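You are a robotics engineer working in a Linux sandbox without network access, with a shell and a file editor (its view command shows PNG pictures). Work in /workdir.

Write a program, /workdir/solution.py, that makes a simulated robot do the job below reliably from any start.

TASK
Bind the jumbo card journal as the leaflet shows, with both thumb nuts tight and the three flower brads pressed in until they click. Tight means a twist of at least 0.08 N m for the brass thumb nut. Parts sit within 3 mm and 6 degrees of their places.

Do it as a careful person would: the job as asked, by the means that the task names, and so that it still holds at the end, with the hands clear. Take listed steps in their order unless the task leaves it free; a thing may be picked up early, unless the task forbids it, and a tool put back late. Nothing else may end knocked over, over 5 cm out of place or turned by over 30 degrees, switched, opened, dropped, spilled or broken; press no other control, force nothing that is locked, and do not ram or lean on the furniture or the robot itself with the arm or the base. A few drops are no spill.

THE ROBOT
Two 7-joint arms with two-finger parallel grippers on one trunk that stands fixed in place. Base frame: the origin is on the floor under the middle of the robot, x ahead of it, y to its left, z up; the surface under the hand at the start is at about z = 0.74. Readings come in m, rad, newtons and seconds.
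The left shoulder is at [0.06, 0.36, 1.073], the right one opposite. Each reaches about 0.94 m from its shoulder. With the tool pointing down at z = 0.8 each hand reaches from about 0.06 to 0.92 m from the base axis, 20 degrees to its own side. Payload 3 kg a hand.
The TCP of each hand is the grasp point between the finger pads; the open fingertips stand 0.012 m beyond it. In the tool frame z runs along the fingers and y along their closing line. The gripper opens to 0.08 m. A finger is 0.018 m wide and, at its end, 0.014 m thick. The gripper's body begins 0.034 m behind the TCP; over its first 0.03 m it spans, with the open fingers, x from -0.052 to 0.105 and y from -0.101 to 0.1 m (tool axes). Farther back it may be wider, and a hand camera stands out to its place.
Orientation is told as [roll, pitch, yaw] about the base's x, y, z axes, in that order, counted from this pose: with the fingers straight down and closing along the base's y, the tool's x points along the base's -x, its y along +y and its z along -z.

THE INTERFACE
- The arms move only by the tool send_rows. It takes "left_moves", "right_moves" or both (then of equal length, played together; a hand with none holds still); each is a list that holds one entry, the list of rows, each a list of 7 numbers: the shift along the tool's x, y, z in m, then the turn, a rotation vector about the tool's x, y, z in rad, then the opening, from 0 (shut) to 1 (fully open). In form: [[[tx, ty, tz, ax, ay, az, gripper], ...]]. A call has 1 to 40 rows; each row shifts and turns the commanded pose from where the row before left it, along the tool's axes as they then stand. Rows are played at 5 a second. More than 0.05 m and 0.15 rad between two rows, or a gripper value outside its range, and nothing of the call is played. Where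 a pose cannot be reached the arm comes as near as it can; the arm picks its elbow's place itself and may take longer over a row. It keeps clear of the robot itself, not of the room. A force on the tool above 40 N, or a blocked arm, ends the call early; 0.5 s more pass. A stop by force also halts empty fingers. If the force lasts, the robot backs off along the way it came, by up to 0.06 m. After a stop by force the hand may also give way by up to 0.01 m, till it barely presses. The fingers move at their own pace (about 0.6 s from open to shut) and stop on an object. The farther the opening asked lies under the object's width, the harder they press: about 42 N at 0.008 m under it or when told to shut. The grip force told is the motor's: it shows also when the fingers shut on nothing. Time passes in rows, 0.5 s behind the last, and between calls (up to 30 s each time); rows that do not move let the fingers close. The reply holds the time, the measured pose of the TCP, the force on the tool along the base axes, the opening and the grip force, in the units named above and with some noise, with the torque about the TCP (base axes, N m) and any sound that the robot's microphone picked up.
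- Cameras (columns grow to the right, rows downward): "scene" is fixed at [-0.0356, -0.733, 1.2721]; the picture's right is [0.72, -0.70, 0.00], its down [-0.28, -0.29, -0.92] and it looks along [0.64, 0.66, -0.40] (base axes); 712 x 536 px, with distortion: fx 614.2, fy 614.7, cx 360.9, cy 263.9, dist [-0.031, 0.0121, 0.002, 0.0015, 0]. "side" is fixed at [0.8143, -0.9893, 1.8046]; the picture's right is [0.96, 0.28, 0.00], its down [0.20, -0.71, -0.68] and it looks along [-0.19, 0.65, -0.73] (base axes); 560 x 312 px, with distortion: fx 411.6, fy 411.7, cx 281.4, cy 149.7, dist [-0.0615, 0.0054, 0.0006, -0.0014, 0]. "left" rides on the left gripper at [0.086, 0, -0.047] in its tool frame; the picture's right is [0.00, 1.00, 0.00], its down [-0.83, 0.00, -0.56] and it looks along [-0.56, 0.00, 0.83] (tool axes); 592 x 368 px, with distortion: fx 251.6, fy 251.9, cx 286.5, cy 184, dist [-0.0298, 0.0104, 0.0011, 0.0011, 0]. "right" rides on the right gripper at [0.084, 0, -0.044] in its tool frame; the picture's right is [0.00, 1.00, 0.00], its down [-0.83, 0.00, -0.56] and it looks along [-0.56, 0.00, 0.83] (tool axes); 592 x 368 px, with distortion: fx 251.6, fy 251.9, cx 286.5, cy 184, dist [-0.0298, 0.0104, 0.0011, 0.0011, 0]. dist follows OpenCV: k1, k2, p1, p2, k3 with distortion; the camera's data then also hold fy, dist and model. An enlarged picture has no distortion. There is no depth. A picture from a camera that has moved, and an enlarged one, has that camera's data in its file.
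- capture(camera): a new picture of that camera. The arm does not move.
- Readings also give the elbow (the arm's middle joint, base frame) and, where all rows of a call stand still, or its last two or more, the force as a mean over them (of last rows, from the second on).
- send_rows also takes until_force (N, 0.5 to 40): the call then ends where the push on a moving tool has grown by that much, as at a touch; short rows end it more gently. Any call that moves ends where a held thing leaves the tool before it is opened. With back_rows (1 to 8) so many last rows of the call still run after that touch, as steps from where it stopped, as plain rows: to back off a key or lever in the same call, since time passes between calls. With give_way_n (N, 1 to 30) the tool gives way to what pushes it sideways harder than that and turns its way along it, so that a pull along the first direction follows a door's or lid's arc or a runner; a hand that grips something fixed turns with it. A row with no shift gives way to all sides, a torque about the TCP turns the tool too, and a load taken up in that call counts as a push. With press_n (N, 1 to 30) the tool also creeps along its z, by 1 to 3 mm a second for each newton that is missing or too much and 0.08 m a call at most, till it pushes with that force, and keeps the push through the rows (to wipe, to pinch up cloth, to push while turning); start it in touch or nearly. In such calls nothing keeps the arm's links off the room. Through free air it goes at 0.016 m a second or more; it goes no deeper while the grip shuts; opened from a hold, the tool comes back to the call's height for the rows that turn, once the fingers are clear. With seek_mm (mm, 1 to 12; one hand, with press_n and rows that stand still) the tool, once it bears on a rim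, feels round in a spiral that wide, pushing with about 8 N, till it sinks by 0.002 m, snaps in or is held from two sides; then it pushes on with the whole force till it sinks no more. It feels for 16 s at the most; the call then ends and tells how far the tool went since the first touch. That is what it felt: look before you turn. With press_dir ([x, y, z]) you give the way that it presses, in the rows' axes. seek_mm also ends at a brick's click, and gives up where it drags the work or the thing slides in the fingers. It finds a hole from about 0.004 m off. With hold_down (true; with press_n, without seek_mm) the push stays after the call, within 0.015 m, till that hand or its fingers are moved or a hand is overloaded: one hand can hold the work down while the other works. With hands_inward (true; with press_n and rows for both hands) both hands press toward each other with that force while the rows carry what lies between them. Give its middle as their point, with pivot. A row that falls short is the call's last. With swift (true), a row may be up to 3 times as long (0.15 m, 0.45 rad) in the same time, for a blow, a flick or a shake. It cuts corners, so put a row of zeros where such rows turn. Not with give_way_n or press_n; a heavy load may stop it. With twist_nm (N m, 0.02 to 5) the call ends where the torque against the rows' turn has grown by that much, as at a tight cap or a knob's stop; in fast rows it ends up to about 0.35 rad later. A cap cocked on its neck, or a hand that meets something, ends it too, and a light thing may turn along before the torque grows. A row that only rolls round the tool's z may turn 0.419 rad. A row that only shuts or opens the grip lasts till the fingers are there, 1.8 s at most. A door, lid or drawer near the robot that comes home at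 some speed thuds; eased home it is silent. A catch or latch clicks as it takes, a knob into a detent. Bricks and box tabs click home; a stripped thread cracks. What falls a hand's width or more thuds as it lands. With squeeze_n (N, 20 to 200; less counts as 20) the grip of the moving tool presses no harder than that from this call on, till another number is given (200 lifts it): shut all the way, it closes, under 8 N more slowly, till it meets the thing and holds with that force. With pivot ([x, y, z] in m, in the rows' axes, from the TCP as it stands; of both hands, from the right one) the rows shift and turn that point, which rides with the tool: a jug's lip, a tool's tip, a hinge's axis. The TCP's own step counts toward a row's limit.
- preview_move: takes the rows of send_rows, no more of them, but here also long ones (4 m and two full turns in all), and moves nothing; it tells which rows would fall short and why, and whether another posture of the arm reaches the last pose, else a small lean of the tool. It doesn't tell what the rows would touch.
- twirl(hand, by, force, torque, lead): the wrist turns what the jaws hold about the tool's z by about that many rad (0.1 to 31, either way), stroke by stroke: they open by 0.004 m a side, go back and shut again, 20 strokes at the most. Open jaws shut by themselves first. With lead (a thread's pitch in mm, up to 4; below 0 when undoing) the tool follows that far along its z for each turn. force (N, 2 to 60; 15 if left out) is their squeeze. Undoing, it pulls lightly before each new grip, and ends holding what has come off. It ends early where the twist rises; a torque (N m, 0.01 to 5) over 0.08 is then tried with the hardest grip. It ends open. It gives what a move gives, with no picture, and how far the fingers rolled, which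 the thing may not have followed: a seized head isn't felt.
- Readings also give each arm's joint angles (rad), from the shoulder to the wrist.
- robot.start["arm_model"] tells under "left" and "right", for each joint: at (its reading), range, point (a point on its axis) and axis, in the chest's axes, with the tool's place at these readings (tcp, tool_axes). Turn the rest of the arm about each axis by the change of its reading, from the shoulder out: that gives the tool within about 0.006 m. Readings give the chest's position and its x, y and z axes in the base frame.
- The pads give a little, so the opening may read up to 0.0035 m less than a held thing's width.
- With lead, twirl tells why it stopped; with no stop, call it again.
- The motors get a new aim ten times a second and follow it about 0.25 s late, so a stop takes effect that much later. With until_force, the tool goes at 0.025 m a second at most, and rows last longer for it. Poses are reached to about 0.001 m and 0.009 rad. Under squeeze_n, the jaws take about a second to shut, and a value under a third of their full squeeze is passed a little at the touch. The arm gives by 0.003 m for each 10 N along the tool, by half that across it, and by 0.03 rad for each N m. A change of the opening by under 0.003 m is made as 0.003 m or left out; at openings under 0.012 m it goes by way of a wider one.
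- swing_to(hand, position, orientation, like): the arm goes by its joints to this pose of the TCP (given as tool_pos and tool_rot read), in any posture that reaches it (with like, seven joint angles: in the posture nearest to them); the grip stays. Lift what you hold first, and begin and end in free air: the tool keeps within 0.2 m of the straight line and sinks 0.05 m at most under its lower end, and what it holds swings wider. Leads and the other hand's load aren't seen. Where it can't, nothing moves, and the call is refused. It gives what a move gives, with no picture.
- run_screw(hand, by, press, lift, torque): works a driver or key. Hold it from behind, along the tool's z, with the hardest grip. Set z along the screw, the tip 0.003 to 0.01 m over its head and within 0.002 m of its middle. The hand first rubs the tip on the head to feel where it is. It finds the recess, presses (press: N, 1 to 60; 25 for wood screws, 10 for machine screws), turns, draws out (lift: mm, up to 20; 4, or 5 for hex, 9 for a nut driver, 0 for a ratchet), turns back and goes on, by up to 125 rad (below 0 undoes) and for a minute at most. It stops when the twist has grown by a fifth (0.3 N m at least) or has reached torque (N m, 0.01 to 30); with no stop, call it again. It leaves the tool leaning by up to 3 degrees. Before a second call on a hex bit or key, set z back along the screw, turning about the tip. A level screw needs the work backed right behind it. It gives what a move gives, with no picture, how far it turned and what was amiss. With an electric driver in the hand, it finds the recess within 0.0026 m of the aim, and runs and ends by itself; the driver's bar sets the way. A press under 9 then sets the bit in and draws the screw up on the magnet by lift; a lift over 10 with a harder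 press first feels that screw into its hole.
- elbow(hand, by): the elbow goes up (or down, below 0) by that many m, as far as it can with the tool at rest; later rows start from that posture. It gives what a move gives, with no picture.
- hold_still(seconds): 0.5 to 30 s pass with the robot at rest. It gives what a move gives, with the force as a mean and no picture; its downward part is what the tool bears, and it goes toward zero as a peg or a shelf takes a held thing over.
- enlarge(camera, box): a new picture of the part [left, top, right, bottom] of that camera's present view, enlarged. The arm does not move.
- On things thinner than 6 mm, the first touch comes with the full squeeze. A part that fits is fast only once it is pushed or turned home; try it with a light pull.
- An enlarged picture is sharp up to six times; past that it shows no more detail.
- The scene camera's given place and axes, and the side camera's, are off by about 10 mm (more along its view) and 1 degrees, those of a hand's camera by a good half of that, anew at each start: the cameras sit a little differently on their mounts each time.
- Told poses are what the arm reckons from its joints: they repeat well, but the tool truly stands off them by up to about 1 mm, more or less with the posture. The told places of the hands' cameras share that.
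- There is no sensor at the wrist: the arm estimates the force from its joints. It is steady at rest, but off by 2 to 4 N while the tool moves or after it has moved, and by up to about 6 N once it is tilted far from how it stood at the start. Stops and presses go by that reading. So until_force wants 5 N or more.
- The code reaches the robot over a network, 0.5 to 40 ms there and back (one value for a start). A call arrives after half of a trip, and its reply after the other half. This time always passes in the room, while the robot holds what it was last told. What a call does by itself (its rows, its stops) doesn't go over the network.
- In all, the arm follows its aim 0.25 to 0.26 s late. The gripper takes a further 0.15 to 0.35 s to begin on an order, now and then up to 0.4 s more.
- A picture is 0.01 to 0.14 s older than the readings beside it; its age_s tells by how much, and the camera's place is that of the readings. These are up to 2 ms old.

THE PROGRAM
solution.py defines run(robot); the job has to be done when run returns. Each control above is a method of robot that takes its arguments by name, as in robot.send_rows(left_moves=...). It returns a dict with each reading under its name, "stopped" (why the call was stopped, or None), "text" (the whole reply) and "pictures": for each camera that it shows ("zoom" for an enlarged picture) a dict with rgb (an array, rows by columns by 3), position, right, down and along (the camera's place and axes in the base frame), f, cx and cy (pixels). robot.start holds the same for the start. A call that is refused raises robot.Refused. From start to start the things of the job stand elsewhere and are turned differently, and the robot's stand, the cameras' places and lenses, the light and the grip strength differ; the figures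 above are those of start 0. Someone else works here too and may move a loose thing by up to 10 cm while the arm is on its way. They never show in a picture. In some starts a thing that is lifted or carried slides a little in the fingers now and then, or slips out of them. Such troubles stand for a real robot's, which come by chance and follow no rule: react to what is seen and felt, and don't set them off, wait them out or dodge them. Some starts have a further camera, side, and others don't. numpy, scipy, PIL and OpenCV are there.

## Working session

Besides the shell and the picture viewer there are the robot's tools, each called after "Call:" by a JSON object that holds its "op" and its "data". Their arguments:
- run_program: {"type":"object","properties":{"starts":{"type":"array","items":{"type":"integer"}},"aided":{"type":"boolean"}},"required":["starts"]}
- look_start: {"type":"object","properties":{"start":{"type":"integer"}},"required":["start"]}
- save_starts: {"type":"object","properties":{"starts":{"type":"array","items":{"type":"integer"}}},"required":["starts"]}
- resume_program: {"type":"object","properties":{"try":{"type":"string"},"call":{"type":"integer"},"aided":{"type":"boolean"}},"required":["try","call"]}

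Start 0 reads:
time_s: 0.0
left_tool_pos: [0.664, 0.1313, 1.0547]
left_tool_rot: [0.0, 0.0, 0.0]
left_contact_force: [0.0, 0.0, 0.0]
left_wrist_torque: [0.0, 0.0, 0.0]
left_finger_gap: 0.08
left_gripper_force: 0.0
left_joint angles: [0.332, 0.309, 0.033, 1.698, -0.012, 1.134, 0.37]
left_elbow: [0.2241, 0.3001, 1.3489]
right_tool_pos: [0.519, -0.3657, 1.0739]
right_tool_rot: [0.0, 0.0, 0.0]
right_contact_force: [0.0, 0.0, 0.0]
right_wrist_torque: [0.0, 0.0, 0.0]
right_finger_gap: 0.08
right_gripper_force: 0.0
right_joint angles: [-0.03, -0.265, 0.017, 2.354, 0.005, 1.052, -0.016]
right_elbow: [0.0571, -0.3582, 1.4]
chest position: [-0.0002, 0.0, 1.0729]
chest axes: [[1.0, 0.0, 0.0], [0.0, 1.0, 0.0], [0.0, 0.0, 1.0]]
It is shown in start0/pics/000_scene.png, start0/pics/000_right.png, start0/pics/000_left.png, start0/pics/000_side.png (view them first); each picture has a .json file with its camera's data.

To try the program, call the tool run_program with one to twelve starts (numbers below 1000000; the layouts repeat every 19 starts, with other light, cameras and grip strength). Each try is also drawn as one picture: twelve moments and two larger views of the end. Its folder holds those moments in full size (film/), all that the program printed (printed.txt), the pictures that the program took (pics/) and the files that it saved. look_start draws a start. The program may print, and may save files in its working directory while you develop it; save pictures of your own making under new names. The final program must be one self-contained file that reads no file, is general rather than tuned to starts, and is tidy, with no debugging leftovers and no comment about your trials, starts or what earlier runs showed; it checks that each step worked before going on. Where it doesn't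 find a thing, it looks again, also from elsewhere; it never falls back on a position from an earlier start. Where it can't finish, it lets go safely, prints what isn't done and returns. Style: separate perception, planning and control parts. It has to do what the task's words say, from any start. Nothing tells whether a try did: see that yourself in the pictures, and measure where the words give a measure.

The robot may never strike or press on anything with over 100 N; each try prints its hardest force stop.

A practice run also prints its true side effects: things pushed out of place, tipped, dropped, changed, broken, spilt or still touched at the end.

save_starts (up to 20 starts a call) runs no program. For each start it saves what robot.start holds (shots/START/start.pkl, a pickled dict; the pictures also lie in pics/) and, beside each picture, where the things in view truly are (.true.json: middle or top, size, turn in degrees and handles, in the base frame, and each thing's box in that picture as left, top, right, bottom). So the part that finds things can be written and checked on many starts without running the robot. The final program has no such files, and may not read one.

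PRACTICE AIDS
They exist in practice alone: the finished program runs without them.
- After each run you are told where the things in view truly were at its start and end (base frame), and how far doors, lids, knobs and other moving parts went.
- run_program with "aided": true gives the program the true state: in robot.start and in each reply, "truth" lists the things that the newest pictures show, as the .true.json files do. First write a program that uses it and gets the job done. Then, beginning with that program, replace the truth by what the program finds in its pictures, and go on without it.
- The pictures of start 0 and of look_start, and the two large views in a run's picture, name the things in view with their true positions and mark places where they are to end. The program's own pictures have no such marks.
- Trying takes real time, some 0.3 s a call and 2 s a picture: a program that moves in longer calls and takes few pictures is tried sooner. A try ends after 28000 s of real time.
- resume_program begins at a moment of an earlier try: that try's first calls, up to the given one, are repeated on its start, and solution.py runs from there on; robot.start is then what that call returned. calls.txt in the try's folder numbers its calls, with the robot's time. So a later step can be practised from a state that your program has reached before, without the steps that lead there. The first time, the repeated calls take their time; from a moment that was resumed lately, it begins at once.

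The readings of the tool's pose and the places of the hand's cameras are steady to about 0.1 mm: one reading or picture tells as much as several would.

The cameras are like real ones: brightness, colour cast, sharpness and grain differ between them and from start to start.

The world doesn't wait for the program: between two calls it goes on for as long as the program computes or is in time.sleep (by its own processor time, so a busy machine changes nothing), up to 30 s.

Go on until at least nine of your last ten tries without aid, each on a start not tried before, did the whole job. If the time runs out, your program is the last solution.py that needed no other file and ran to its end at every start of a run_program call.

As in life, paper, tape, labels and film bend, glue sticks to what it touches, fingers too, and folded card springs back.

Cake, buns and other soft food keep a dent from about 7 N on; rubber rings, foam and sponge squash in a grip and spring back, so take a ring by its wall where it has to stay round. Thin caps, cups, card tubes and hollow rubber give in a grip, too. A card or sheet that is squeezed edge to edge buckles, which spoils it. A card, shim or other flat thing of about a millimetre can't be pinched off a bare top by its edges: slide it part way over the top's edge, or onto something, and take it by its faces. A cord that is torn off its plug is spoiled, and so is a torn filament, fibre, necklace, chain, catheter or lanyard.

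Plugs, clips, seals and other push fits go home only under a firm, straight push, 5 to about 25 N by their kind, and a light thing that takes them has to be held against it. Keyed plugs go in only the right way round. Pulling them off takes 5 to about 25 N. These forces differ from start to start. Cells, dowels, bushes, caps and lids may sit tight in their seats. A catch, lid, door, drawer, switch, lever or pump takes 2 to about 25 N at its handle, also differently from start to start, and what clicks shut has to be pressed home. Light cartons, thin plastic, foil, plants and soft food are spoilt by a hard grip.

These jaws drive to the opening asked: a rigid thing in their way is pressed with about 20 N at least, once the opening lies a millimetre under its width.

```bash
cd /workdir; ls -laR . | head -50; cat start0/pics/*.json; nproc; free -g; python3 -V
```

```text
.:
total 16
drwxr-xr-x  4 agent agent 4096 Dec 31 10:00 .
drwxr-xr-x 22 root  root  4096 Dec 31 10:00 ..
drwxr-xr-x  2 agent agent 4096 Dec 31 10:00 pics
drwxr-xr-x  3 agent agent 4096 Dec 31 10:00 start0

./pics:
total 8
drwxr-xr-x 2 agent agent 4096 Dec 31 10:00 .
drwxr-xr-x 4 agent agent 4096 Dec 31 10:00 ..

./start0:
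total 12
drwxr-xr-x 3 agent agent 4096 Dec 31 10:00 .
drwxr-xr-x 4 agent agent 4096 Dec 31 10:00 ..
drwxr-xr-x 2 agent agent 4096 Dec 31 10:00 pics

./start0/pics:
total 1496
drwxr-xr-x 2 agent agent   4096 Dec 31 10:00 .
drwxr-xr-x 3 agent agent   4096 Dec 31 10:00 ..
-rw-r--r-- 1 agent agent    268 Jan  1  1970 000_left.json
-rw-r--r-- 1 agent agent 372929 Jan  1  1970 000_left.png
-rw-r--r-- 1 agent agent    275 Jan  1  1970 000_right.json
-rw-r--r-- 1 agent agent 343953 Jan  1  1970 000_right.png
-rw-r--r-- 1 agent agent    275 Jan  1  1970 000_scene.json
-rw-r--r-- 1 agent agent 485570 Jan  1  1970 000_scene.png
-rw-r--r-- 1 agent agent    277 Jan  1  1970 000_side.json
-rw-r--r-- 1 agent agent 298237 Jan  1  1970 000_side.png
{"position": [0.5785, 0.132, 1.1014], "right": [0.0007, 1.0, -0.0009], "down": [0.8264, 0.0, 0.563], "along": [0.563, -0.0011, -0.8264], "f": 251.6, "cx": 286.5, "cy": 184.0, "fy": 251.9, "dist": [-0.0298, 0.0104, 0.0011, 0.0011, 0], "model": "radial", "age_s": 0.031}{"position": [0.4348, -0.3648, 1.1183], "right": [0.0008, 1.0, -0.001], "down": [0.8267, -0.0002, 0.5627], "along": [0.5627, -0.0013, -0.8267], "f": 251.6, "cx": 286.5, "cy": 184.0, "fy": 251.9, "dist": [-0.0298, 0.0104, 0.0011, 0.0011, 0], "model": "radial", "age_s": 0.041}{"position": [-0.0356, -0.733, 1.2721], "right": [0.7183, -0.6957, 0.0], "down": [-0.2767, -0.2858, -0.9175], "along": [0.6383, 0.6591, -0.3978], "f": 614.2, "cx": 360.9, "cy": 263.9, "fy": 614.7, "dist": [-0.031, 0.0121, 0.002, 0.0015, 0], "model": "radial", "age_s": 0.106}{"position": [0.8143, -0.9893, 1.8046], "right": [0.9613, 0.2756, 0.0], "down": [0.2022, -0.7053, -0.6794], "along": [-0.1872, 0.6531, -0.7337], "f": 411.6, "cx": 281.4, "cy": 149.7, "fy": 411.7, "dist": [-0.0615, 0.0054, 0.0006, -0.0014, 0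], "model": "radial", "age_s": 0.079}2
               total        used        free      shared  buff/cache   available
Mem:               3           0           3           0           0           3
Swap:              0           0           0
Python 3.13.15
```

View /workdir/start0/pics/000_scene.png

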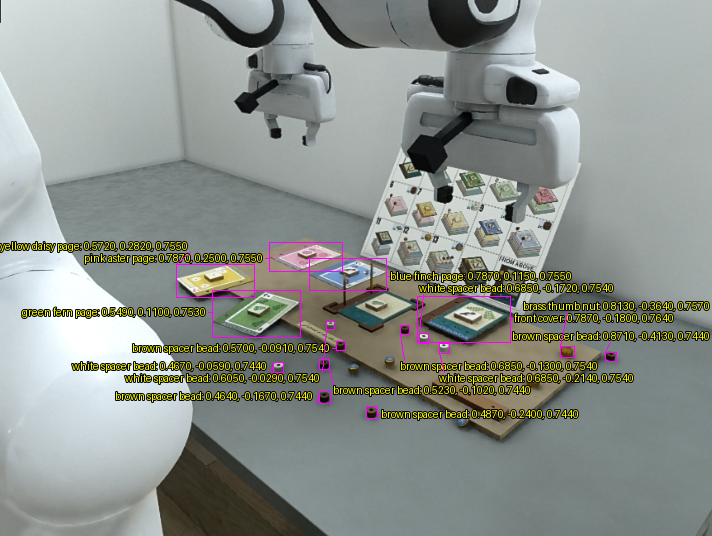

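View /workdir/start0/pics/000_right.png

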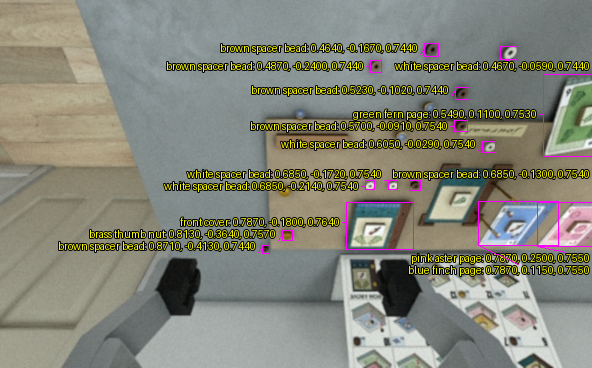

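View /workdir/start0/pics/000_left.png

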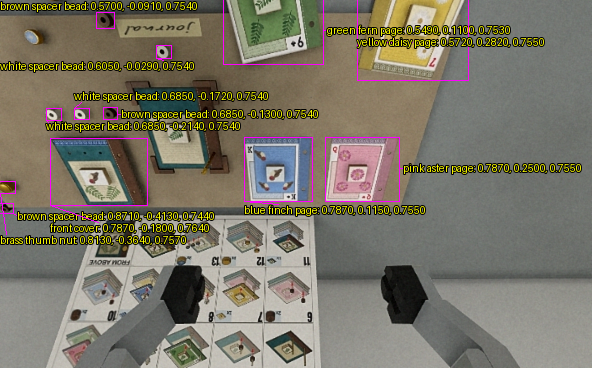

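View /workdir/start0/pics/000_side.png

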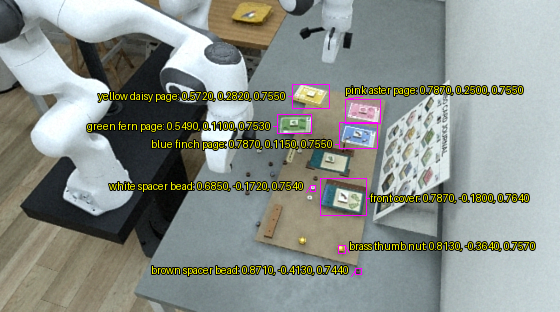

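Call:
{"op": "save_starts", "data": {"starts": [0,1,2,3,4,5,6,7,8,9,10,11,12,13,14,15,16,17,18,19]}}

```text
shots/0: start.pkl, pics/000_scene.true.json, pics/000_right.true.json, pics/000_left.true.json, pics/000_side.true.json
shots/1: start.pkl, pics/000_scene.true.json, pics/000_right.true.json, pics/000_left.true.json, pics/000_side.true.json
shots/2: start.pkl, pics/000_scene.true.json, pics/000_right.true.json, pics/000_left.true.json, pics/000_side.true.json
shots/3: start.pkl, pics/000_scene.true.json, pics/000_right.true.json, pics/000_left.true.json, pics/000_side.true.json
shots/4: start.pkl, pics/000_scene.true.json, pics/000_right.true.json, pics/000_left.true.json, pics/000_side.true.json
shots/5: start.pkl, pics/000_scene.true.json, pics/000_right.true.json, pics/000_left.true.json, pics/000_side.true.json
shots/6: start.pkl, pics/000_scene.true.json, pics/000_right.true.json, pics/000_left.true.json, pics/000_side.true.json
shots/7: start.pkl, pics/000_scene.true.json, pics/000_right.true.json, pics/000_left.true.json, pics/000_side.true.json
shots/8: start.pkl, pics/000_scene.true.json, pics/000_right.true.json, pics/000_left.true.json, pics/000_side.true.json
shots/9: start.pkl, pics/000_scene.true.json, pics/000_right.true.json, pics/000_left.true.json, pics/000_side.true.json
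shots/10: start.pkl, pics/000_scene.true.json, pics/000_right.true.json, pics/000_left.true.json, pics/000_side.true.json
shots/11: start.pkl, pics/000_scene.true.json, pics/000_right.true.json, pics/000_left.true.json, pics/000_side.true.json
shots/12: start.pkl, pics/000_scene.true.json, pics/000_right.true.json, pics/000_left.true.json, pics/000_side.true.json
shots/13: start.pkl, pics/000_scene.true.json, pics/000_right.true.json, pics/000_left.true.json, pics/000_side.true.json
shots/14: start.pkl, pics/000_scene.true.json, pics/000_right.true.json, pics/000_left.true.json, pics/000_side.true.json
shots/15: start.pkl, pics/000_scene.true.json, pics/000_right.true.json, pics/000_left.true.json, pics/000_side.true.json
shots/16: start.pkl, pics/000_scene.true.json, pics/000_right.true.json, pics/000_left.true.json, pics/000_side.true.json
shots/17: start.pkl, pics/000_scene.true.json, pics/000_right.true.json, pics/000_left.true.json, pics/000_side.true.json
shots/18: start.pkl, pics/000_scene.true.json, pics/000_right.true.json, pics/000_left.true.json, pics/000_side.true.json
shots/19: start.pkl, pics/000_scene.true.json, pics/000_right.true.json, pics/000_left.true.json, pics/000_side.true.json
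```

```bash
cd /workdir; ls shots shots/0 shots/0/pics; cat shots/0/pics/*scene*.true.json; pip list 2>/dev/null; which gcc g++ cc
```

```text
shots:
0
1
10
11
12
13
14
15
16
17
18
19
2
3
4
5
6
7
8
9

shots/0:
pics
start.pkl

shots/0/pics:
000_left.json
000_left.png
000_left.true.json
000_right.json
000_right.png
000_right.true.json
000_scene.json
000_scene.png
000_scene.true.json
000_side.json
000_side.png
000_side.true.json
{"time_s": 0.0, "things": [{"name": "brown spacer bead", "centre": [0.685, -0.13, 0.754], "size": [0.015, 0.015, 0.009], "yaw": -90.0, "tilt": 0, "foot_top_z": [0.75, 0.759], "box": [400, 325, 409, 334]}, {"name": "brown spacer bead", "centre": [0.57, -0.091, 0.754], "size": [0.015, 0.015, 0.009], "yaw": -130.0, "tilt": 0, "foot_top_z": [0.75, 0.759], "box": [336, 341, 345, 350]}, {"name": "green fern page", "centre": [0.549, 0.11, 0.753], "size": [0.104, 0.124, 0.01], "yaw": -78.0, "tilt": 7, "foot_top_z": [0.74, 0.767], "box": [212, 290, 300, 337]}, {"name": "white spacer bead", "centre": [0.685, -0.214, 0.754], "size": [0.015, 0.015, 0.009], "yaw": -90.0, "tilt": 0, "foot_top_z": [0.75, 0.759], "box": [439, 343, 449, 353]}, {"name": "white spacer bead", "centre": [0.605, -0.029, 0.754], "size": [0.015, 0.015, 0.009], "yaw": -178.0, "tilt": 0, "foot_top_z": [0.75, 0.759], "box": [326, 321, 334, 329]}, {"name": "pink aster page", "centre": [0.787, 0.25, 0.755], "size": [0.104, 0.124, 0.01], "yaw": -90.0, "tilt": 0, "foot_top_z": [0.75, 0.76], "box": [269, 242, 342, 271]}, {"name": "brown spacer bead", "centre": [0.871, -0.413, 0.744], "size": [0.015, 0.015, 0.009], "yaw": 63.0, "tilt": 0, "foot_top_z": [0.74, 0.749], "box": [605, 352, 616, 361]}, {"name": "brown spacer bead", "centre": [0.523, -0.102, 0.744], "size": [0.015, 0.015, 0.009], "yaw":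 71.0, "tilt": 0, "foot_top_z": [0.74, 0.749], "box": [319, 359, 329, 369]}, {"name": "yellow daisy page", "centre": [0.572, 0.282, 0.755], "size": [0.104, 0.124, 0.01], "yaw": 83.0, "tilt": 0, "foot_top_z": [0.75, 0.761], "box": [176, 264, 254, 297]}, {"name": "white spacer bead", "centre": [0.685, -0.172, 0.754], "size": [0.015, 0.015, 0.009], "yaw": -90.0, "tilt": 0, "foot_top_z": [0.75, 0.759], "box": [419, 333, 428, 343]}, {"name": "white spacer bead", "centre": [0.467, -0.059, 0.744], "size": [0.015, 0.015, 0.009], "yaw": -45.0, "tilt": 0, "foot_top_z": [0.74, 0.749], "box": [273, 362, 283, 372]}, {"name": "blue finch page", "centre": [0.787, 0.115, 0.755], "size": [0.104, 0.124, 0.01], "yaw": -90.0, "tilt": 0, "foot_top_z": [0.75, 0.76], "box": [309, 258, 386, 290]}, {"name": "brown spacer bead", "centre": [0.464, -0.167, 0.744], "size": [0.015, 0.015, 0.009], "yaw": 93.0, "tilt": 0, "foot_top_z": [0.74, 0.749], "box": [319, 391, 330, 403]}, {"name": "brown spacer bead", "centre": [0.487, -0.24, 0.744], "size": [0.015, 0.015, 0.009], "yaw": 51.0, "tilt": 0, "foot_top_z": [0.74, 0.749], "box": [366, 406, 377, 418]}, {"name": "front cover", "centre": [0.787, -0.18, 0.764], "size": [0.108, 0.13, 0.011], "yaw": -90.0, "tilt": 0, "foot_top_z": [0.758, 0.769], "box": [417, 296, 510, 342]}, {"name": "brass thumb nut", "centre": [0.813, -0.364, 0.757], "size": [0.021, 0.021, 0.013], "yaw": 95.0, "tilt": 0, "foot_top_z": [0.75, 0.763], "box": [560, 346, 574, 357]}]}which: no gcc in (/usr/local/sbin:/usr/local/bin:/usr/sbin:/usr/bin:/sbin:/bin)
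which: no g++ in (/usr/local/sbin:/usr/local/bin:/usr/sbin:/usr/bin:/sbin:/bin)
which: no cc in (/usr/local/sbin:/usr/local/bin:/usr/sbin:/usr/bin:/sbin:/bin)
```

```bash
cd /workdir; python3 -c "
import pickle,numpy,scipy,cv2,PIL
print(numpy.__version__,scipy.__version__,cv2.__version__,PIL.__version__)
d=pickle.load(open('shots/0/start.pkl','rb'))
for k,v in d.items():
    if k=='pictures':
        for c,p in v.items(): print(c,{a:(b if a!='rgb' else b.shape) for a,b in p.items()})
    else: print(k,v)
"
python3 -c "help('modules')" 2>/dev/null | head -80
python3 - <<'E'
import json,glob
for s in range(20):
    T={}
    for f in glob.glob(f'/workdir/shots/{s}/pics/*.true.json'):
        for t in json.load(open(f))['things']:
            T[(t['name'],tuple(t.get('centre',t.get('top'))))]=t
    print('---',s)
    for k in sorted(T):
        t=dict(T[k]); t.pop('box'); 
        if s<3: print(t)
E
```

```text
2.3.5 1.16.1 4.12.0 12.3.0
stopped None
text time_s: 0.0
left_tool_pos: [0.664, 0.1313, 1.0547]
left_tool_rot: [0.0, 0.0, 0.0]
left_contact_force: [0.0, 0.0, 0.0]
left_wrist_torque: [0.0, 0.0, 0.0]
left_finger_gap: 0.08
left_gripper_force: 0.0
left_joint angles: [0.332, 0.309, 0.033, 1.698, -0.012, 1.134, 0.37]
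left_elbow: [0.2241, 0.3001, 1.3489]
right_tool_pos: [0.519, -0.3657, 1.0739]
right_tool_rot: [0.0, 0.0, 0.0]
right_contact_force: [0.0, 0.0, 0.0]
right_wrist_torque: [0.0, 0.0, 0.0]
right_finger_gap: 0.08
right_gripper_force: 0.0
right_joint angles: [-0.03, -0.265, 0.017, 2.354, 0.005, 1.052, -0.016]
right_elbow: [0.0571, -0.3582, 1.4]
chest position: [-0.0002, 0.0, 1.0729]
chest axes: [[1.0, 0.0, 0.0], [0.0, 1.0, 0.0], [0.0, 0.0, 1.0]]
time_s 0.0
left_tool_pos [0.664, 0.1313, 1.0547]
left_tool_rot [0.0, 0.0, 0.0]
left_contact_force [0.0, 0.0, 0.0]
left_wrist_torque [0.0, 0.0, 0.0]
left_finger_gap 0.08
left_gripper_force 0.0
left_joint angles [0.332, 0.309, 0.033, 1.698, -0.012, 1.134, 0.37]
left_elbow [0.2241, 0.3001, 1.3489]
right_tool_pos [0.519, -0.3657, 1.0739]
right_tool_rot [0.0, 0.0, 0.0]
right_contact_force [0.0, 0.0, 0.0]
right_wrist_torque [0.0, 0.0, 0.0]
right_finger_gap 0.08
right_gripper_force 0.0
right_joint angles [-0.03, -0.265, 0.017, 2.354, 0.005, 1.052, -0.016]
right_elbow [0.0571, -0.3582, 1.4]
chest position [-0.0002, 0.0, 1.0729]
chest axes [[1.0, 0.0, 0.0], [0.0, 1.0, 0.0], [0.0, 0.0, 1.0]]
scene {'position': array([-0.0356, -0.733 ,  1.2721]), 'right': array([ 0.7183, -0.6957,  0.    ]), 'down': array([-0.2767, -0.2858, -0.9175]), 'along': array([ 0.6383,  0.6591, -0.3978]), 'f': 614.2, 'cx': 360.9, 'cy': 263.9, 'fy': 614.7, 'dist': array([-0.031 ,  0.0121,  0.002 ,  0.0015,  0.    ]), 'model': 'radial', 'age_s': 0.106, 'rgb': (536, 712, 3)}
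right {'position': array([ 0.4348, -0.3648,  1.1183]), 'right': array([ 8.e-04,  1.e+00, -1.e-03]), 'down': array([ 8.267e-01, -2.000e-04,  5.627e-01]), 'along': array([ 0.5627, -0.0013, -0.8267]), 'f': 251.6, 'cx': 286.5, 'cy': 184.0, 'fy': 251.9, 'dist': array([-0.0298,  0.0104,  0.0011,  0.0011,  0.    ]), 'model': 'radial', 'age_s': 0.041, 'rgb': (368, 592, 3)}
left {'position': array([0.5785, 0.132 , 1.1014]), 'right': array([ 7.e-04,  1.e+00, -9.e-04]), 'down': array([0.8264, 0.    , 0.563 ]), 'along': array([ 0.563 , -0.0011, -0.8264]), 'f': 251.6, 'cx': 286.5, 'cy': 184.0, 'fy': 251.9, 'dist': array([-0.0298,  0.0104,  0.0011,  0.0011,  0.    ]), 'model': 'radial', 'age_s': 0.031, 'rgb': (368, 592, 3)}
side {'position': array([ 0.8143, -0.9893,  1.8046]), 'right': array([0.9613, 0.2756, 0.    ]), 'down': array([ 0.2022, -0.7053, -0.6794]), 'along': array([-0.1872,  0.6531, -0.7337]), 'f': 411.6, 'cx': 281.4, 'cy': 149.7, 'fy': 411.7, 'dist': array([-0.0615,  0.0054,  0.0006, -0.0014,  0.    ]), 'model': 'radial', 'age_s': 0.079, 'rgb': (312, 560, 3)}
arm_model {'left': {'at': [0.33196, 0.30927, 0.03403, 1.69751, -0.01169, 1.13464, 0.36931], 'range': [[-2.86234, 2.86234], [-1.72788, 1.72788], [-2.86234, 2.86234], [0.10472, 3.03687], [-2.86234, 2.86234], [-0.57596, 3.12414], [-3.64774, 2.07694]], 'point': [[0.06, 0.36, 0.0], [0.06, 0.36, 0.0], [0.1509, 0.3286, 0.301], [0.2243, 0.3004, 0.2759], [0.5817, 0.1631, 0.1886], [0.5817, 0.1631, 0.1886], [0.6638, 0.1313, 0.0816]], 'axis': [[0.0, 0.0, -1.0], [0.326, 0.9454, 0.0], [-0.2877, 0.0992, -0.9526], [0.3564, 0.9343, -0.0103], [-0.8454, 0.3271, 0.4222], [0.361, 0.9326, 0.0003], [-0.0004, -0.0001, 1.0]], 'slides': [False, False, False, False, False, False, False], 'tcp': [0.6639, 0.1313, -0.0184], 'tool_axes': [[-1.0, 0.0001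, -0.0004], [0.0001, 1.0, 0.0001], [0.0004, 0.0001, -1.0]]}, 'right': {'at': [-0.03037, -0.26564, 0.0171, 2.35515, 0.00524, 1.05226, -0.01623], 'range': [[-2.86234, 2.86234], [-1.72788, 1.72788], [-2.86234, 2.86234], [0.10472, 3.03687], [-2.86234, 2.86234], [-0.57596, 3.12414], [-3.64774, 2.07694]], 'point': [[0.06, -0.36, 0.0], [0.06, -0.36, 0.0], [-0.0229, -0.3575, 0.3049], [0.0567, -0.3585, 0.3266], [0.431, -0.3642, 0.2078], [0.431, -0.3642, 0.2078], [0.519, -0.3656, 0.1008]], 'axis': [[0.0, 0.0, 1.0], [0.0303, 0.9995, 0.0], [-0.2624, 0.008, 0.9649], [0.0138, 0.9999, -0.0045], [0.8683, -0.0142, -0.4958], [0.0163, 0.9999, 0.0], [-0.0003, 0.0, -1.0]], 'slides': [False, False, False, False, False, False, False], 'tcp': [0.519, -0.3656, 0.0008], 'tool_axes': [[-1.0, 0.0002, 0.0003], [0.0002, 1.0, 0.0], [-0.0003, 0.0, -1.0]]}}

Please wait a moment while I gather a list of all available modules...

OpenGL              _stat               fcntl               readline
PIL                 _statistics         filecmp             reprlib
__future__          _string             fileinput           resource
__hello__           _strptime           fnmatch             rlcompleter
__phello__          _struct             fractions           robot_link
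_abc                _suggestions        fsspec              runpy
_aix_support        _symtable           ftplib              sched
_android_support    _sysconfig          functools           scipy
_apple_support      _sysconfigdata__linux_x86_64-linux-gnu gc                  secrets
_ast                _testbuffer         genericpath         select
_asyncio            _testcapi           getopt              selectors
_bisect             _testclinic         getpass             shelve
_blake2             _testclinic_limited gettext             shlex
_bz2                _testexternalinspection glfw                shutil
_codecs             _testimportmultiple glob                signal
_codecs_cn          _testinternalcapi   graphlib            site
_codecs_hk          _testlimitedcapi    grp                 smtplib
_codecs_iso2022     _testmultiphase     gzip                socket
_codecs_jp          _testsinglephase    hashlib             socketserver
_codecs_kr          _thread             heapq               sqlite3
_codecs_tw          _threading_local    hmac                sre_compile
_collections        _tokenize           html                sre_constants
_collections_abc    _tracemalloc        http                sre_parse
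_colorize           _typing             idlelib             ssl
_compat_pickle      _uuid               imaplib             stat
_compression        _warnings           importlib           statistics
_contextvars        _weakref            importlib_resources string
_csv                _weakrefset         inspect             stringprep
_ctypes             _xxtestfuzz         io                  struct
_ctypes_test        _zoneinfo           ipaddress           subprocess
_curses             abc                 itertools           symtable
_curses_panel       absl                json                sys
_datetime           antigravity         keyword             sysconfig
_dbm                argparse            linecache           syslog
_decimal            array               locale              tabnanny
_elementtree        ast                 logging             tarfile
_functools          asyncio             lzma                tempfile
_gdbm               atexit              mailbox             termios
_hashlib            base64              marshal             test
_heapq              bdb                 math                textwrap
_imp                binascii            mimetypes           this
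_interpchannels     bisect              mmap                threading
_interpqueues       builtins            modulefinder        time
_interpreters       bz2                 mujoco              timeit
_io                 cProfile            multiprocessing     tkinter
_ios_support        calendar            netrc               token
_json               cmath               ntpath              tokenize
_locale             cmd                 nturl2path          tomllib
_lsprof             code                numbers             trace
_lzma               codecs              numpy               traceback
_markupbase         codeop              opcode              tracemalloc
_md5                collections         operator            tty
_multibytecodec     colorsys            optparse            turtle
_multiprocessing    compileall          os                  turtledemo
_opcode             concurrent          pathlib             types
_opcode_metadata    configparser        pdb                 typing
_operator           contextlib          pickle              typing_extensions
_osx_support        contextvars         pickletools         unicodedata
_pickle             copy                pkgutil             unittest
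_posixshmem         copyreg             platform            urllib
_posixsubprocess    csv                 plistlib            uuid
_py_abc             ctypes              poplib              venv
_pydatetime         curses              posix               warnings
_pydecimal          cv2                 posixpath           wave
_pyio               dataclasses         pprint              weakref
_pylong             datetime            profile             webbrowser
_pyrepl             dbm                 pstats              wsgiref
_queue              decimal             pty                 xml
_random             difflib             pwd                 xmlrpc
_sha1               dis                 py_compile          xxlimited
_sha2               doctest             pyclbr              xxlimited_35
_sha3               email               pydoc               xxsubtype
_signal             encodings           pydoc_data          zipapp
_sitebuiltins       ensurepip           pyexpat             zipfile
_socket             enum                queue               zipimport
_sqlite3            errno               quopri              zipp
_sre                etils               random              zlib
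--- 0
{'name': 'blue finch page', 'centre': [0.787, 0.115, 0.755], 'size': [0.104, 0.124, 0.01], 'yaw': -90.0, 'tilt': 0, 'foot_top_z': [0.75, 0.76]}
{'name': 'brass thumb nut', 'centre': [0.813, -0.364, 0.757], 'size': [0.021, 0.021, 0.013], 'yaw': 95.0, 'tilt': 0, 'foot_top_z': [0.75, 0.763]}Traceback (most recent call last):
  File "<stdin>", line 9, in <module>
KeyError: 'box'
```

```bash
cd /workdir; python3 - <<'E'
import cv2,numpy as np
for name,rng in (('a',range(0,6)),('b',range(6,12)),('c',range(12,18))):
    ims=[cv2.resize(cv2.imread(f'shots/{s}/pics/000_scene.png'),(712,536)) for s in rng]
    print([cv2.imread(f'shots/{s}/pics/000_scene.png').shape for s in rng],[cv2.imread(f'shots/{s}/pics/000_left.png').shape for s in rng])
    cv2.imwrite(f'pics/m_{name}.png',np.vstack([np.hstack(ims[:3]),np.hstack(ims[3:])]))
E
```

```text
[(536, 712, 3), (536, 712, 3), (536, 712, 3), (536, 712, 3), (536, 712, 3), (536, 712, 3)] [(368, 592, 3), (368, 592, 3), (368, 592, 3), (368, 592, 3), (368, 592, 3), (368, 592, 3)]
[(536, 712, 3), (536, 712, 3), (536, 712, 3), (536, 712, 3), (536, 712, 3), (536, 712, 3)] [(368, 592, 3), (368, 592, 3), (368, 592, 3), (368, 592, 3), (368, 592, 3), (368, 592, 3)]
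[(536, 712, 3), (536, 712, 3), (536, 712, 3), (536, 712, 3), (536, 712, 3), (536, 712, 3)] [(368, 592, 3), (368, 592, 3), (368, 592, 3), (368, 592, 3), (368, 592, 3), (368, 592, 3)]
```

View /workdir/pics/m_a.png

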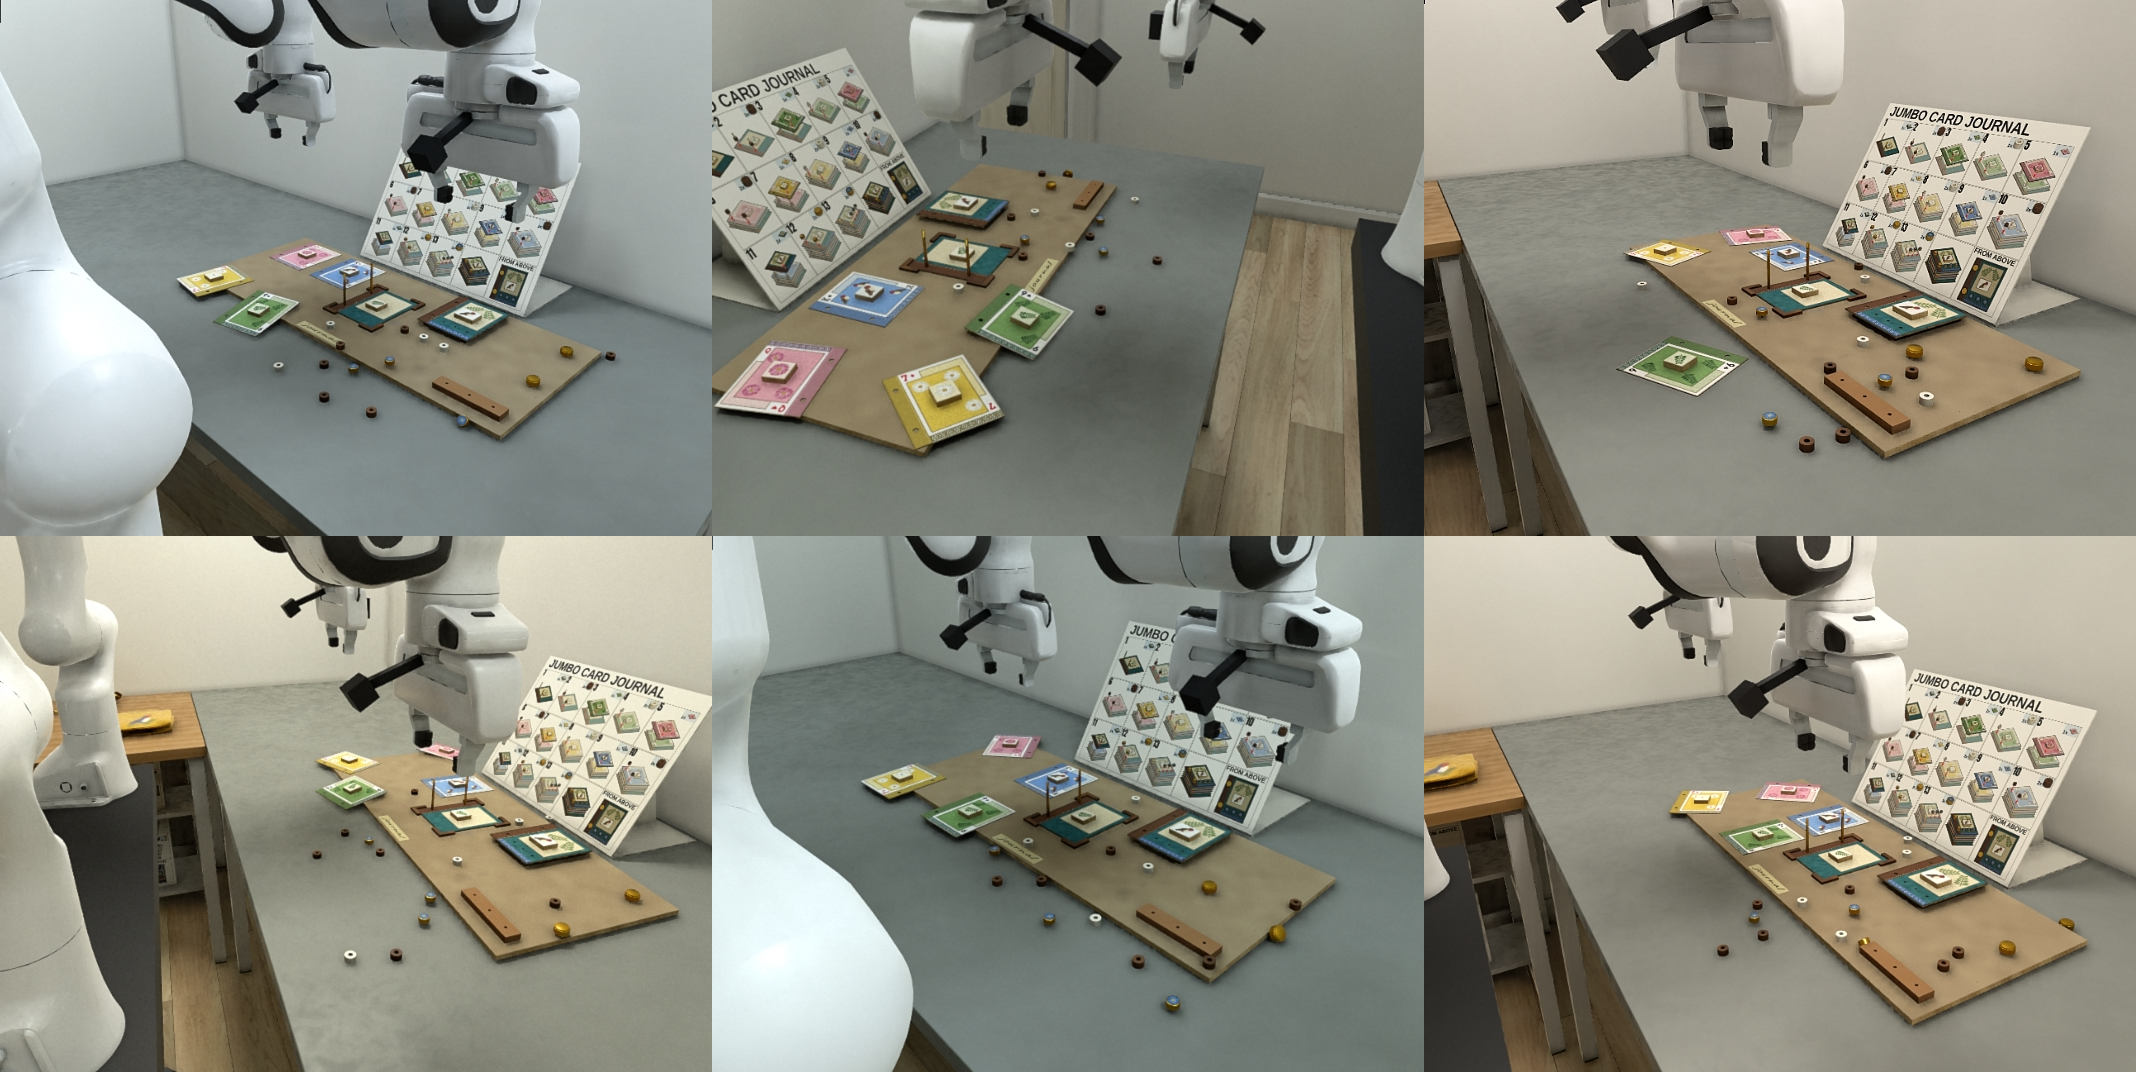

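```bash
cd /workdir; python3 - <<'E'
import json,glob
for s in range(20):
    T={}
    for f in glob.glob(f'/workdir/shots/{s}/pics/*.true.json'):
        for t in json.load(open(f))['things']:
            T[(t['name'],tuple(t.get('centre',t.get('top',[]))))]=t
    print('---',s,len(T))
    for k in sorted(T):
        t=dict(T[k]); t.pop('box',0); 
        if s<3: print(*t.values())
E
```

```text
--- 0 16
blue finch page [0.787, 0.115, 0.755] [0.104, 0.124, 0.01] -90.0 0 [0.75, 0.76]
brass thumb nut [0.813, -0.364, 0.757] [0.021, 0.021, 0.013] 95.0 0 [0.75, 0.763]
brown spacer bead [0.464, -0.167, 0.744] [0.015, 0.015, 0.009] 93.0 0 [0.74, 0.749]
brown spacer bead [0.487, -0.24, 0.744] [0.015, 0.015, 0.009] 51.0 0 [0.74, 0.749]
brown spacer bead [0.523, -0.102, 0.744] [0.015, 0.015, 0.009] 71.0 0 [0.74, 0.749]
brown spacer bead [0.57, -0.091, 0.754] [0.015, 0.015, 0.009] -130.0 0 [0.75, 0.759]
brown spacer bead [0.685, -0.13, 0.754] [0.015, 0.015, 0.009] -90.0 0 [0.75, 0.759]
brown spacer bead [0.871, -0.413, 0.744] [0.015, 0.015, 0.009] 63.0 0 [0.74, 0.749]
front cover [0.787, -0.18, 0.764] [0.108, 0.13, 0.011] -90.0 0 [0.758, 0.769]
green fern page [0.549, 0.11, 0.753] [0.104, 0.124, 0.01] -78.0 7 [0.74, 0.767]
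pink aster page [0.787, 0.25, 0.755] [0.104, 0.124, 0.01] -90.0 0 [0.75, 0.76]
white spacer bead [0.467, -0.059, 0.744] [0.015, 0.015, 0.009] -45.0 0 [0.74, 0.749]
white spacer bead [0.605, -0.029, 0.754] [0.015, 0.015, 0.009] -178.0 0 [0.75, 0.759]
white spacer bead [0.685, -0.214, 0.754] [0.015, 0.015, 0.009] -90.0 0 [0.75, 0.759]
white spacer bead [0.685, -0.172, 0.754] [0.015, 0.015, 0.009] -90.0 0 [0.75, 0.759]
yellow daisy page [0.572, 0.282, 0.755] [0.104, 0.124, 0.01] 83.0 0 [0.75, 0.761]
--- 1 16
blue finch page [0.837, 0.065, 0.755] [0.104, 0.124, 0.01] -90.0 0 [0.75, 0.76]
brass thumb nut [0.723, -0.462, 0.75] [0.021, 0.021, 0.013] -1.0 90 [0.736, 0.763]
brown spacer bead [0.477, -0.198, 0.744] [0.015, 0.015, 0.009] 144.0 0 [0.74, 0.749]
brown spacer bead [0.521, -0.032, 0.744] [0.015, 0.015, 0.009] -17.0 0 [0.74, 0.749]
brown spacer bead [0.602, -0.236, 0.744] [0.015, 0.015, 0.009] -122.0 0 [0.74, 0.749]
brown spacer bead [0.675, -0.117, 0.754] [0.015, 0.015, 0.009] -157.0 0 [0.75, 0.759]
brown spacer bead [0.748, -0.236, 0.754] [0.015, 0.015, 0.009] 104.0 0 [0.75, 0.759]
brown spacer bead [0.77, -0.438, 0.754] [0.015, 0.015, 0.009] 116.0 0 [0.75, 0.759]
front cover [0.837, -0.23, 0.764] [0.108, 0.13, 0.011] -90.0 0 [0.758, 0.769]
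green fern page [0.612, 0.035, 0.755] [0.104, 0.124, 0.01] 174.0 10 [0.74, 0.77]
pink aster page [0.832, 0.244, 0.755] [0.104, 0.124, 0.01] 12.0 0 [0.75, 0.76]
white spacer bead [0.567, -0.403, 0.744] [0.015, 0.015, 0.009] 168.0 0 [0.74, 0.749]
white spacer bead [0.616, -0.172, 0.754] [0.015, 0.015, 0.009] -163.0 0 [0.75, 0.759]
white spacer bead [0.716, -0.267, 0.754] [0.015, 0.015, 0.009] -15.0 0 [0.75, 0.759]
white spacer bead [0.725, 0.003, 0.754] [0.015, 0.015, 0.009] -82.0 0 [0.75, 0.759]
yellow daisy page [0.638, 0.211, 0.755] [0.104, 0.124, 0.01] -130.0 0 [0.75, 0.76]
--- 2 16
blue finch page [0.794, 0.082, 0.755] [0.104, 0.124, 0.01] -179.0 0 [0.75, 0.76]
brass thumb nut [0.818, -0.419, 0.757] [0.021, 0.021, 0.013] -9.0 0 [0.75, 0.763]
brown spacer bead [0.513, -0.395, 0.744] [0.015, 0.015, 0.009] 79.0 0 [0.74, 0.749]
brown spacer bead [0.552, -0.402, 0.744] [0.015, 0.015, 0.009] 140.0 0 [0.74, 0.749]
brown spacer bead [0.606, -0.056, 0.754] [0.015, 0.015, 0.009] 96.0 0 [0.75, 0.759]
brown spacer bead [0.61, -0.298, 0.754] [0.015, 0.015, 0.009] 170.0 0 [0.75, 0.759]
brown spacer bead [0.684, -0.356, 0.754] [0.015, 0.015, 0.009] -73.0 0 [0.75, 0.759]
brown spacer bead [0.857, -0.034, 0.754] [0.015, 0.015, 0.009] -53.0 0 [0.75, 0.759]
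front cover [0.787, -0.23, 0.764] [0.108, 0.13, 0.011] -90.0 0 [0.758, 0.769]
green fern page [0.478, -0.174, 0.745] [0.104, 0.124, 0.01] -152.0 0 [0.74, 0.75]
pink aster page [0.801, 0.228, 0.755] [0.104, 0.124, 0.01] -104.0 0 [0.75, 0.76]
white spacer bead [0.521, 0.095, 0.744] [0.015, 0.015, 0.009] 110.0 0 [0.74, 0.749]
white spacer bead [0.658, -0.407, 0.754] [0.015, 0.015, 0.009] -8.0 0 [0.75, 0.759]
white spacer bead [0.685, -0.264, 0.754] [0.015, 0.015, 0.009] -90.0 0 [0.75, 0.759]
white spacer bead [0.828, -0.088, 0.754] [0.015, 0.015, 0.009] -33.0 0 [0.75, 0.759]
yellow daisy page [0.613, 0.219, 0.755] [0.104, 0.124, 0.01] -157.0 0 [0.75, 0.76]
--- 3 16
--- 4 16
--- 5 16
--- 6 16
--- 7 16
--- 8 16
--- 9 16
--- 10 16
--- 11 16
--- 12 16
--- 13 16
--- 14 16
--- 15 16
--- 16 16
--- 17 16
--- 18 16
--- 19 16
```

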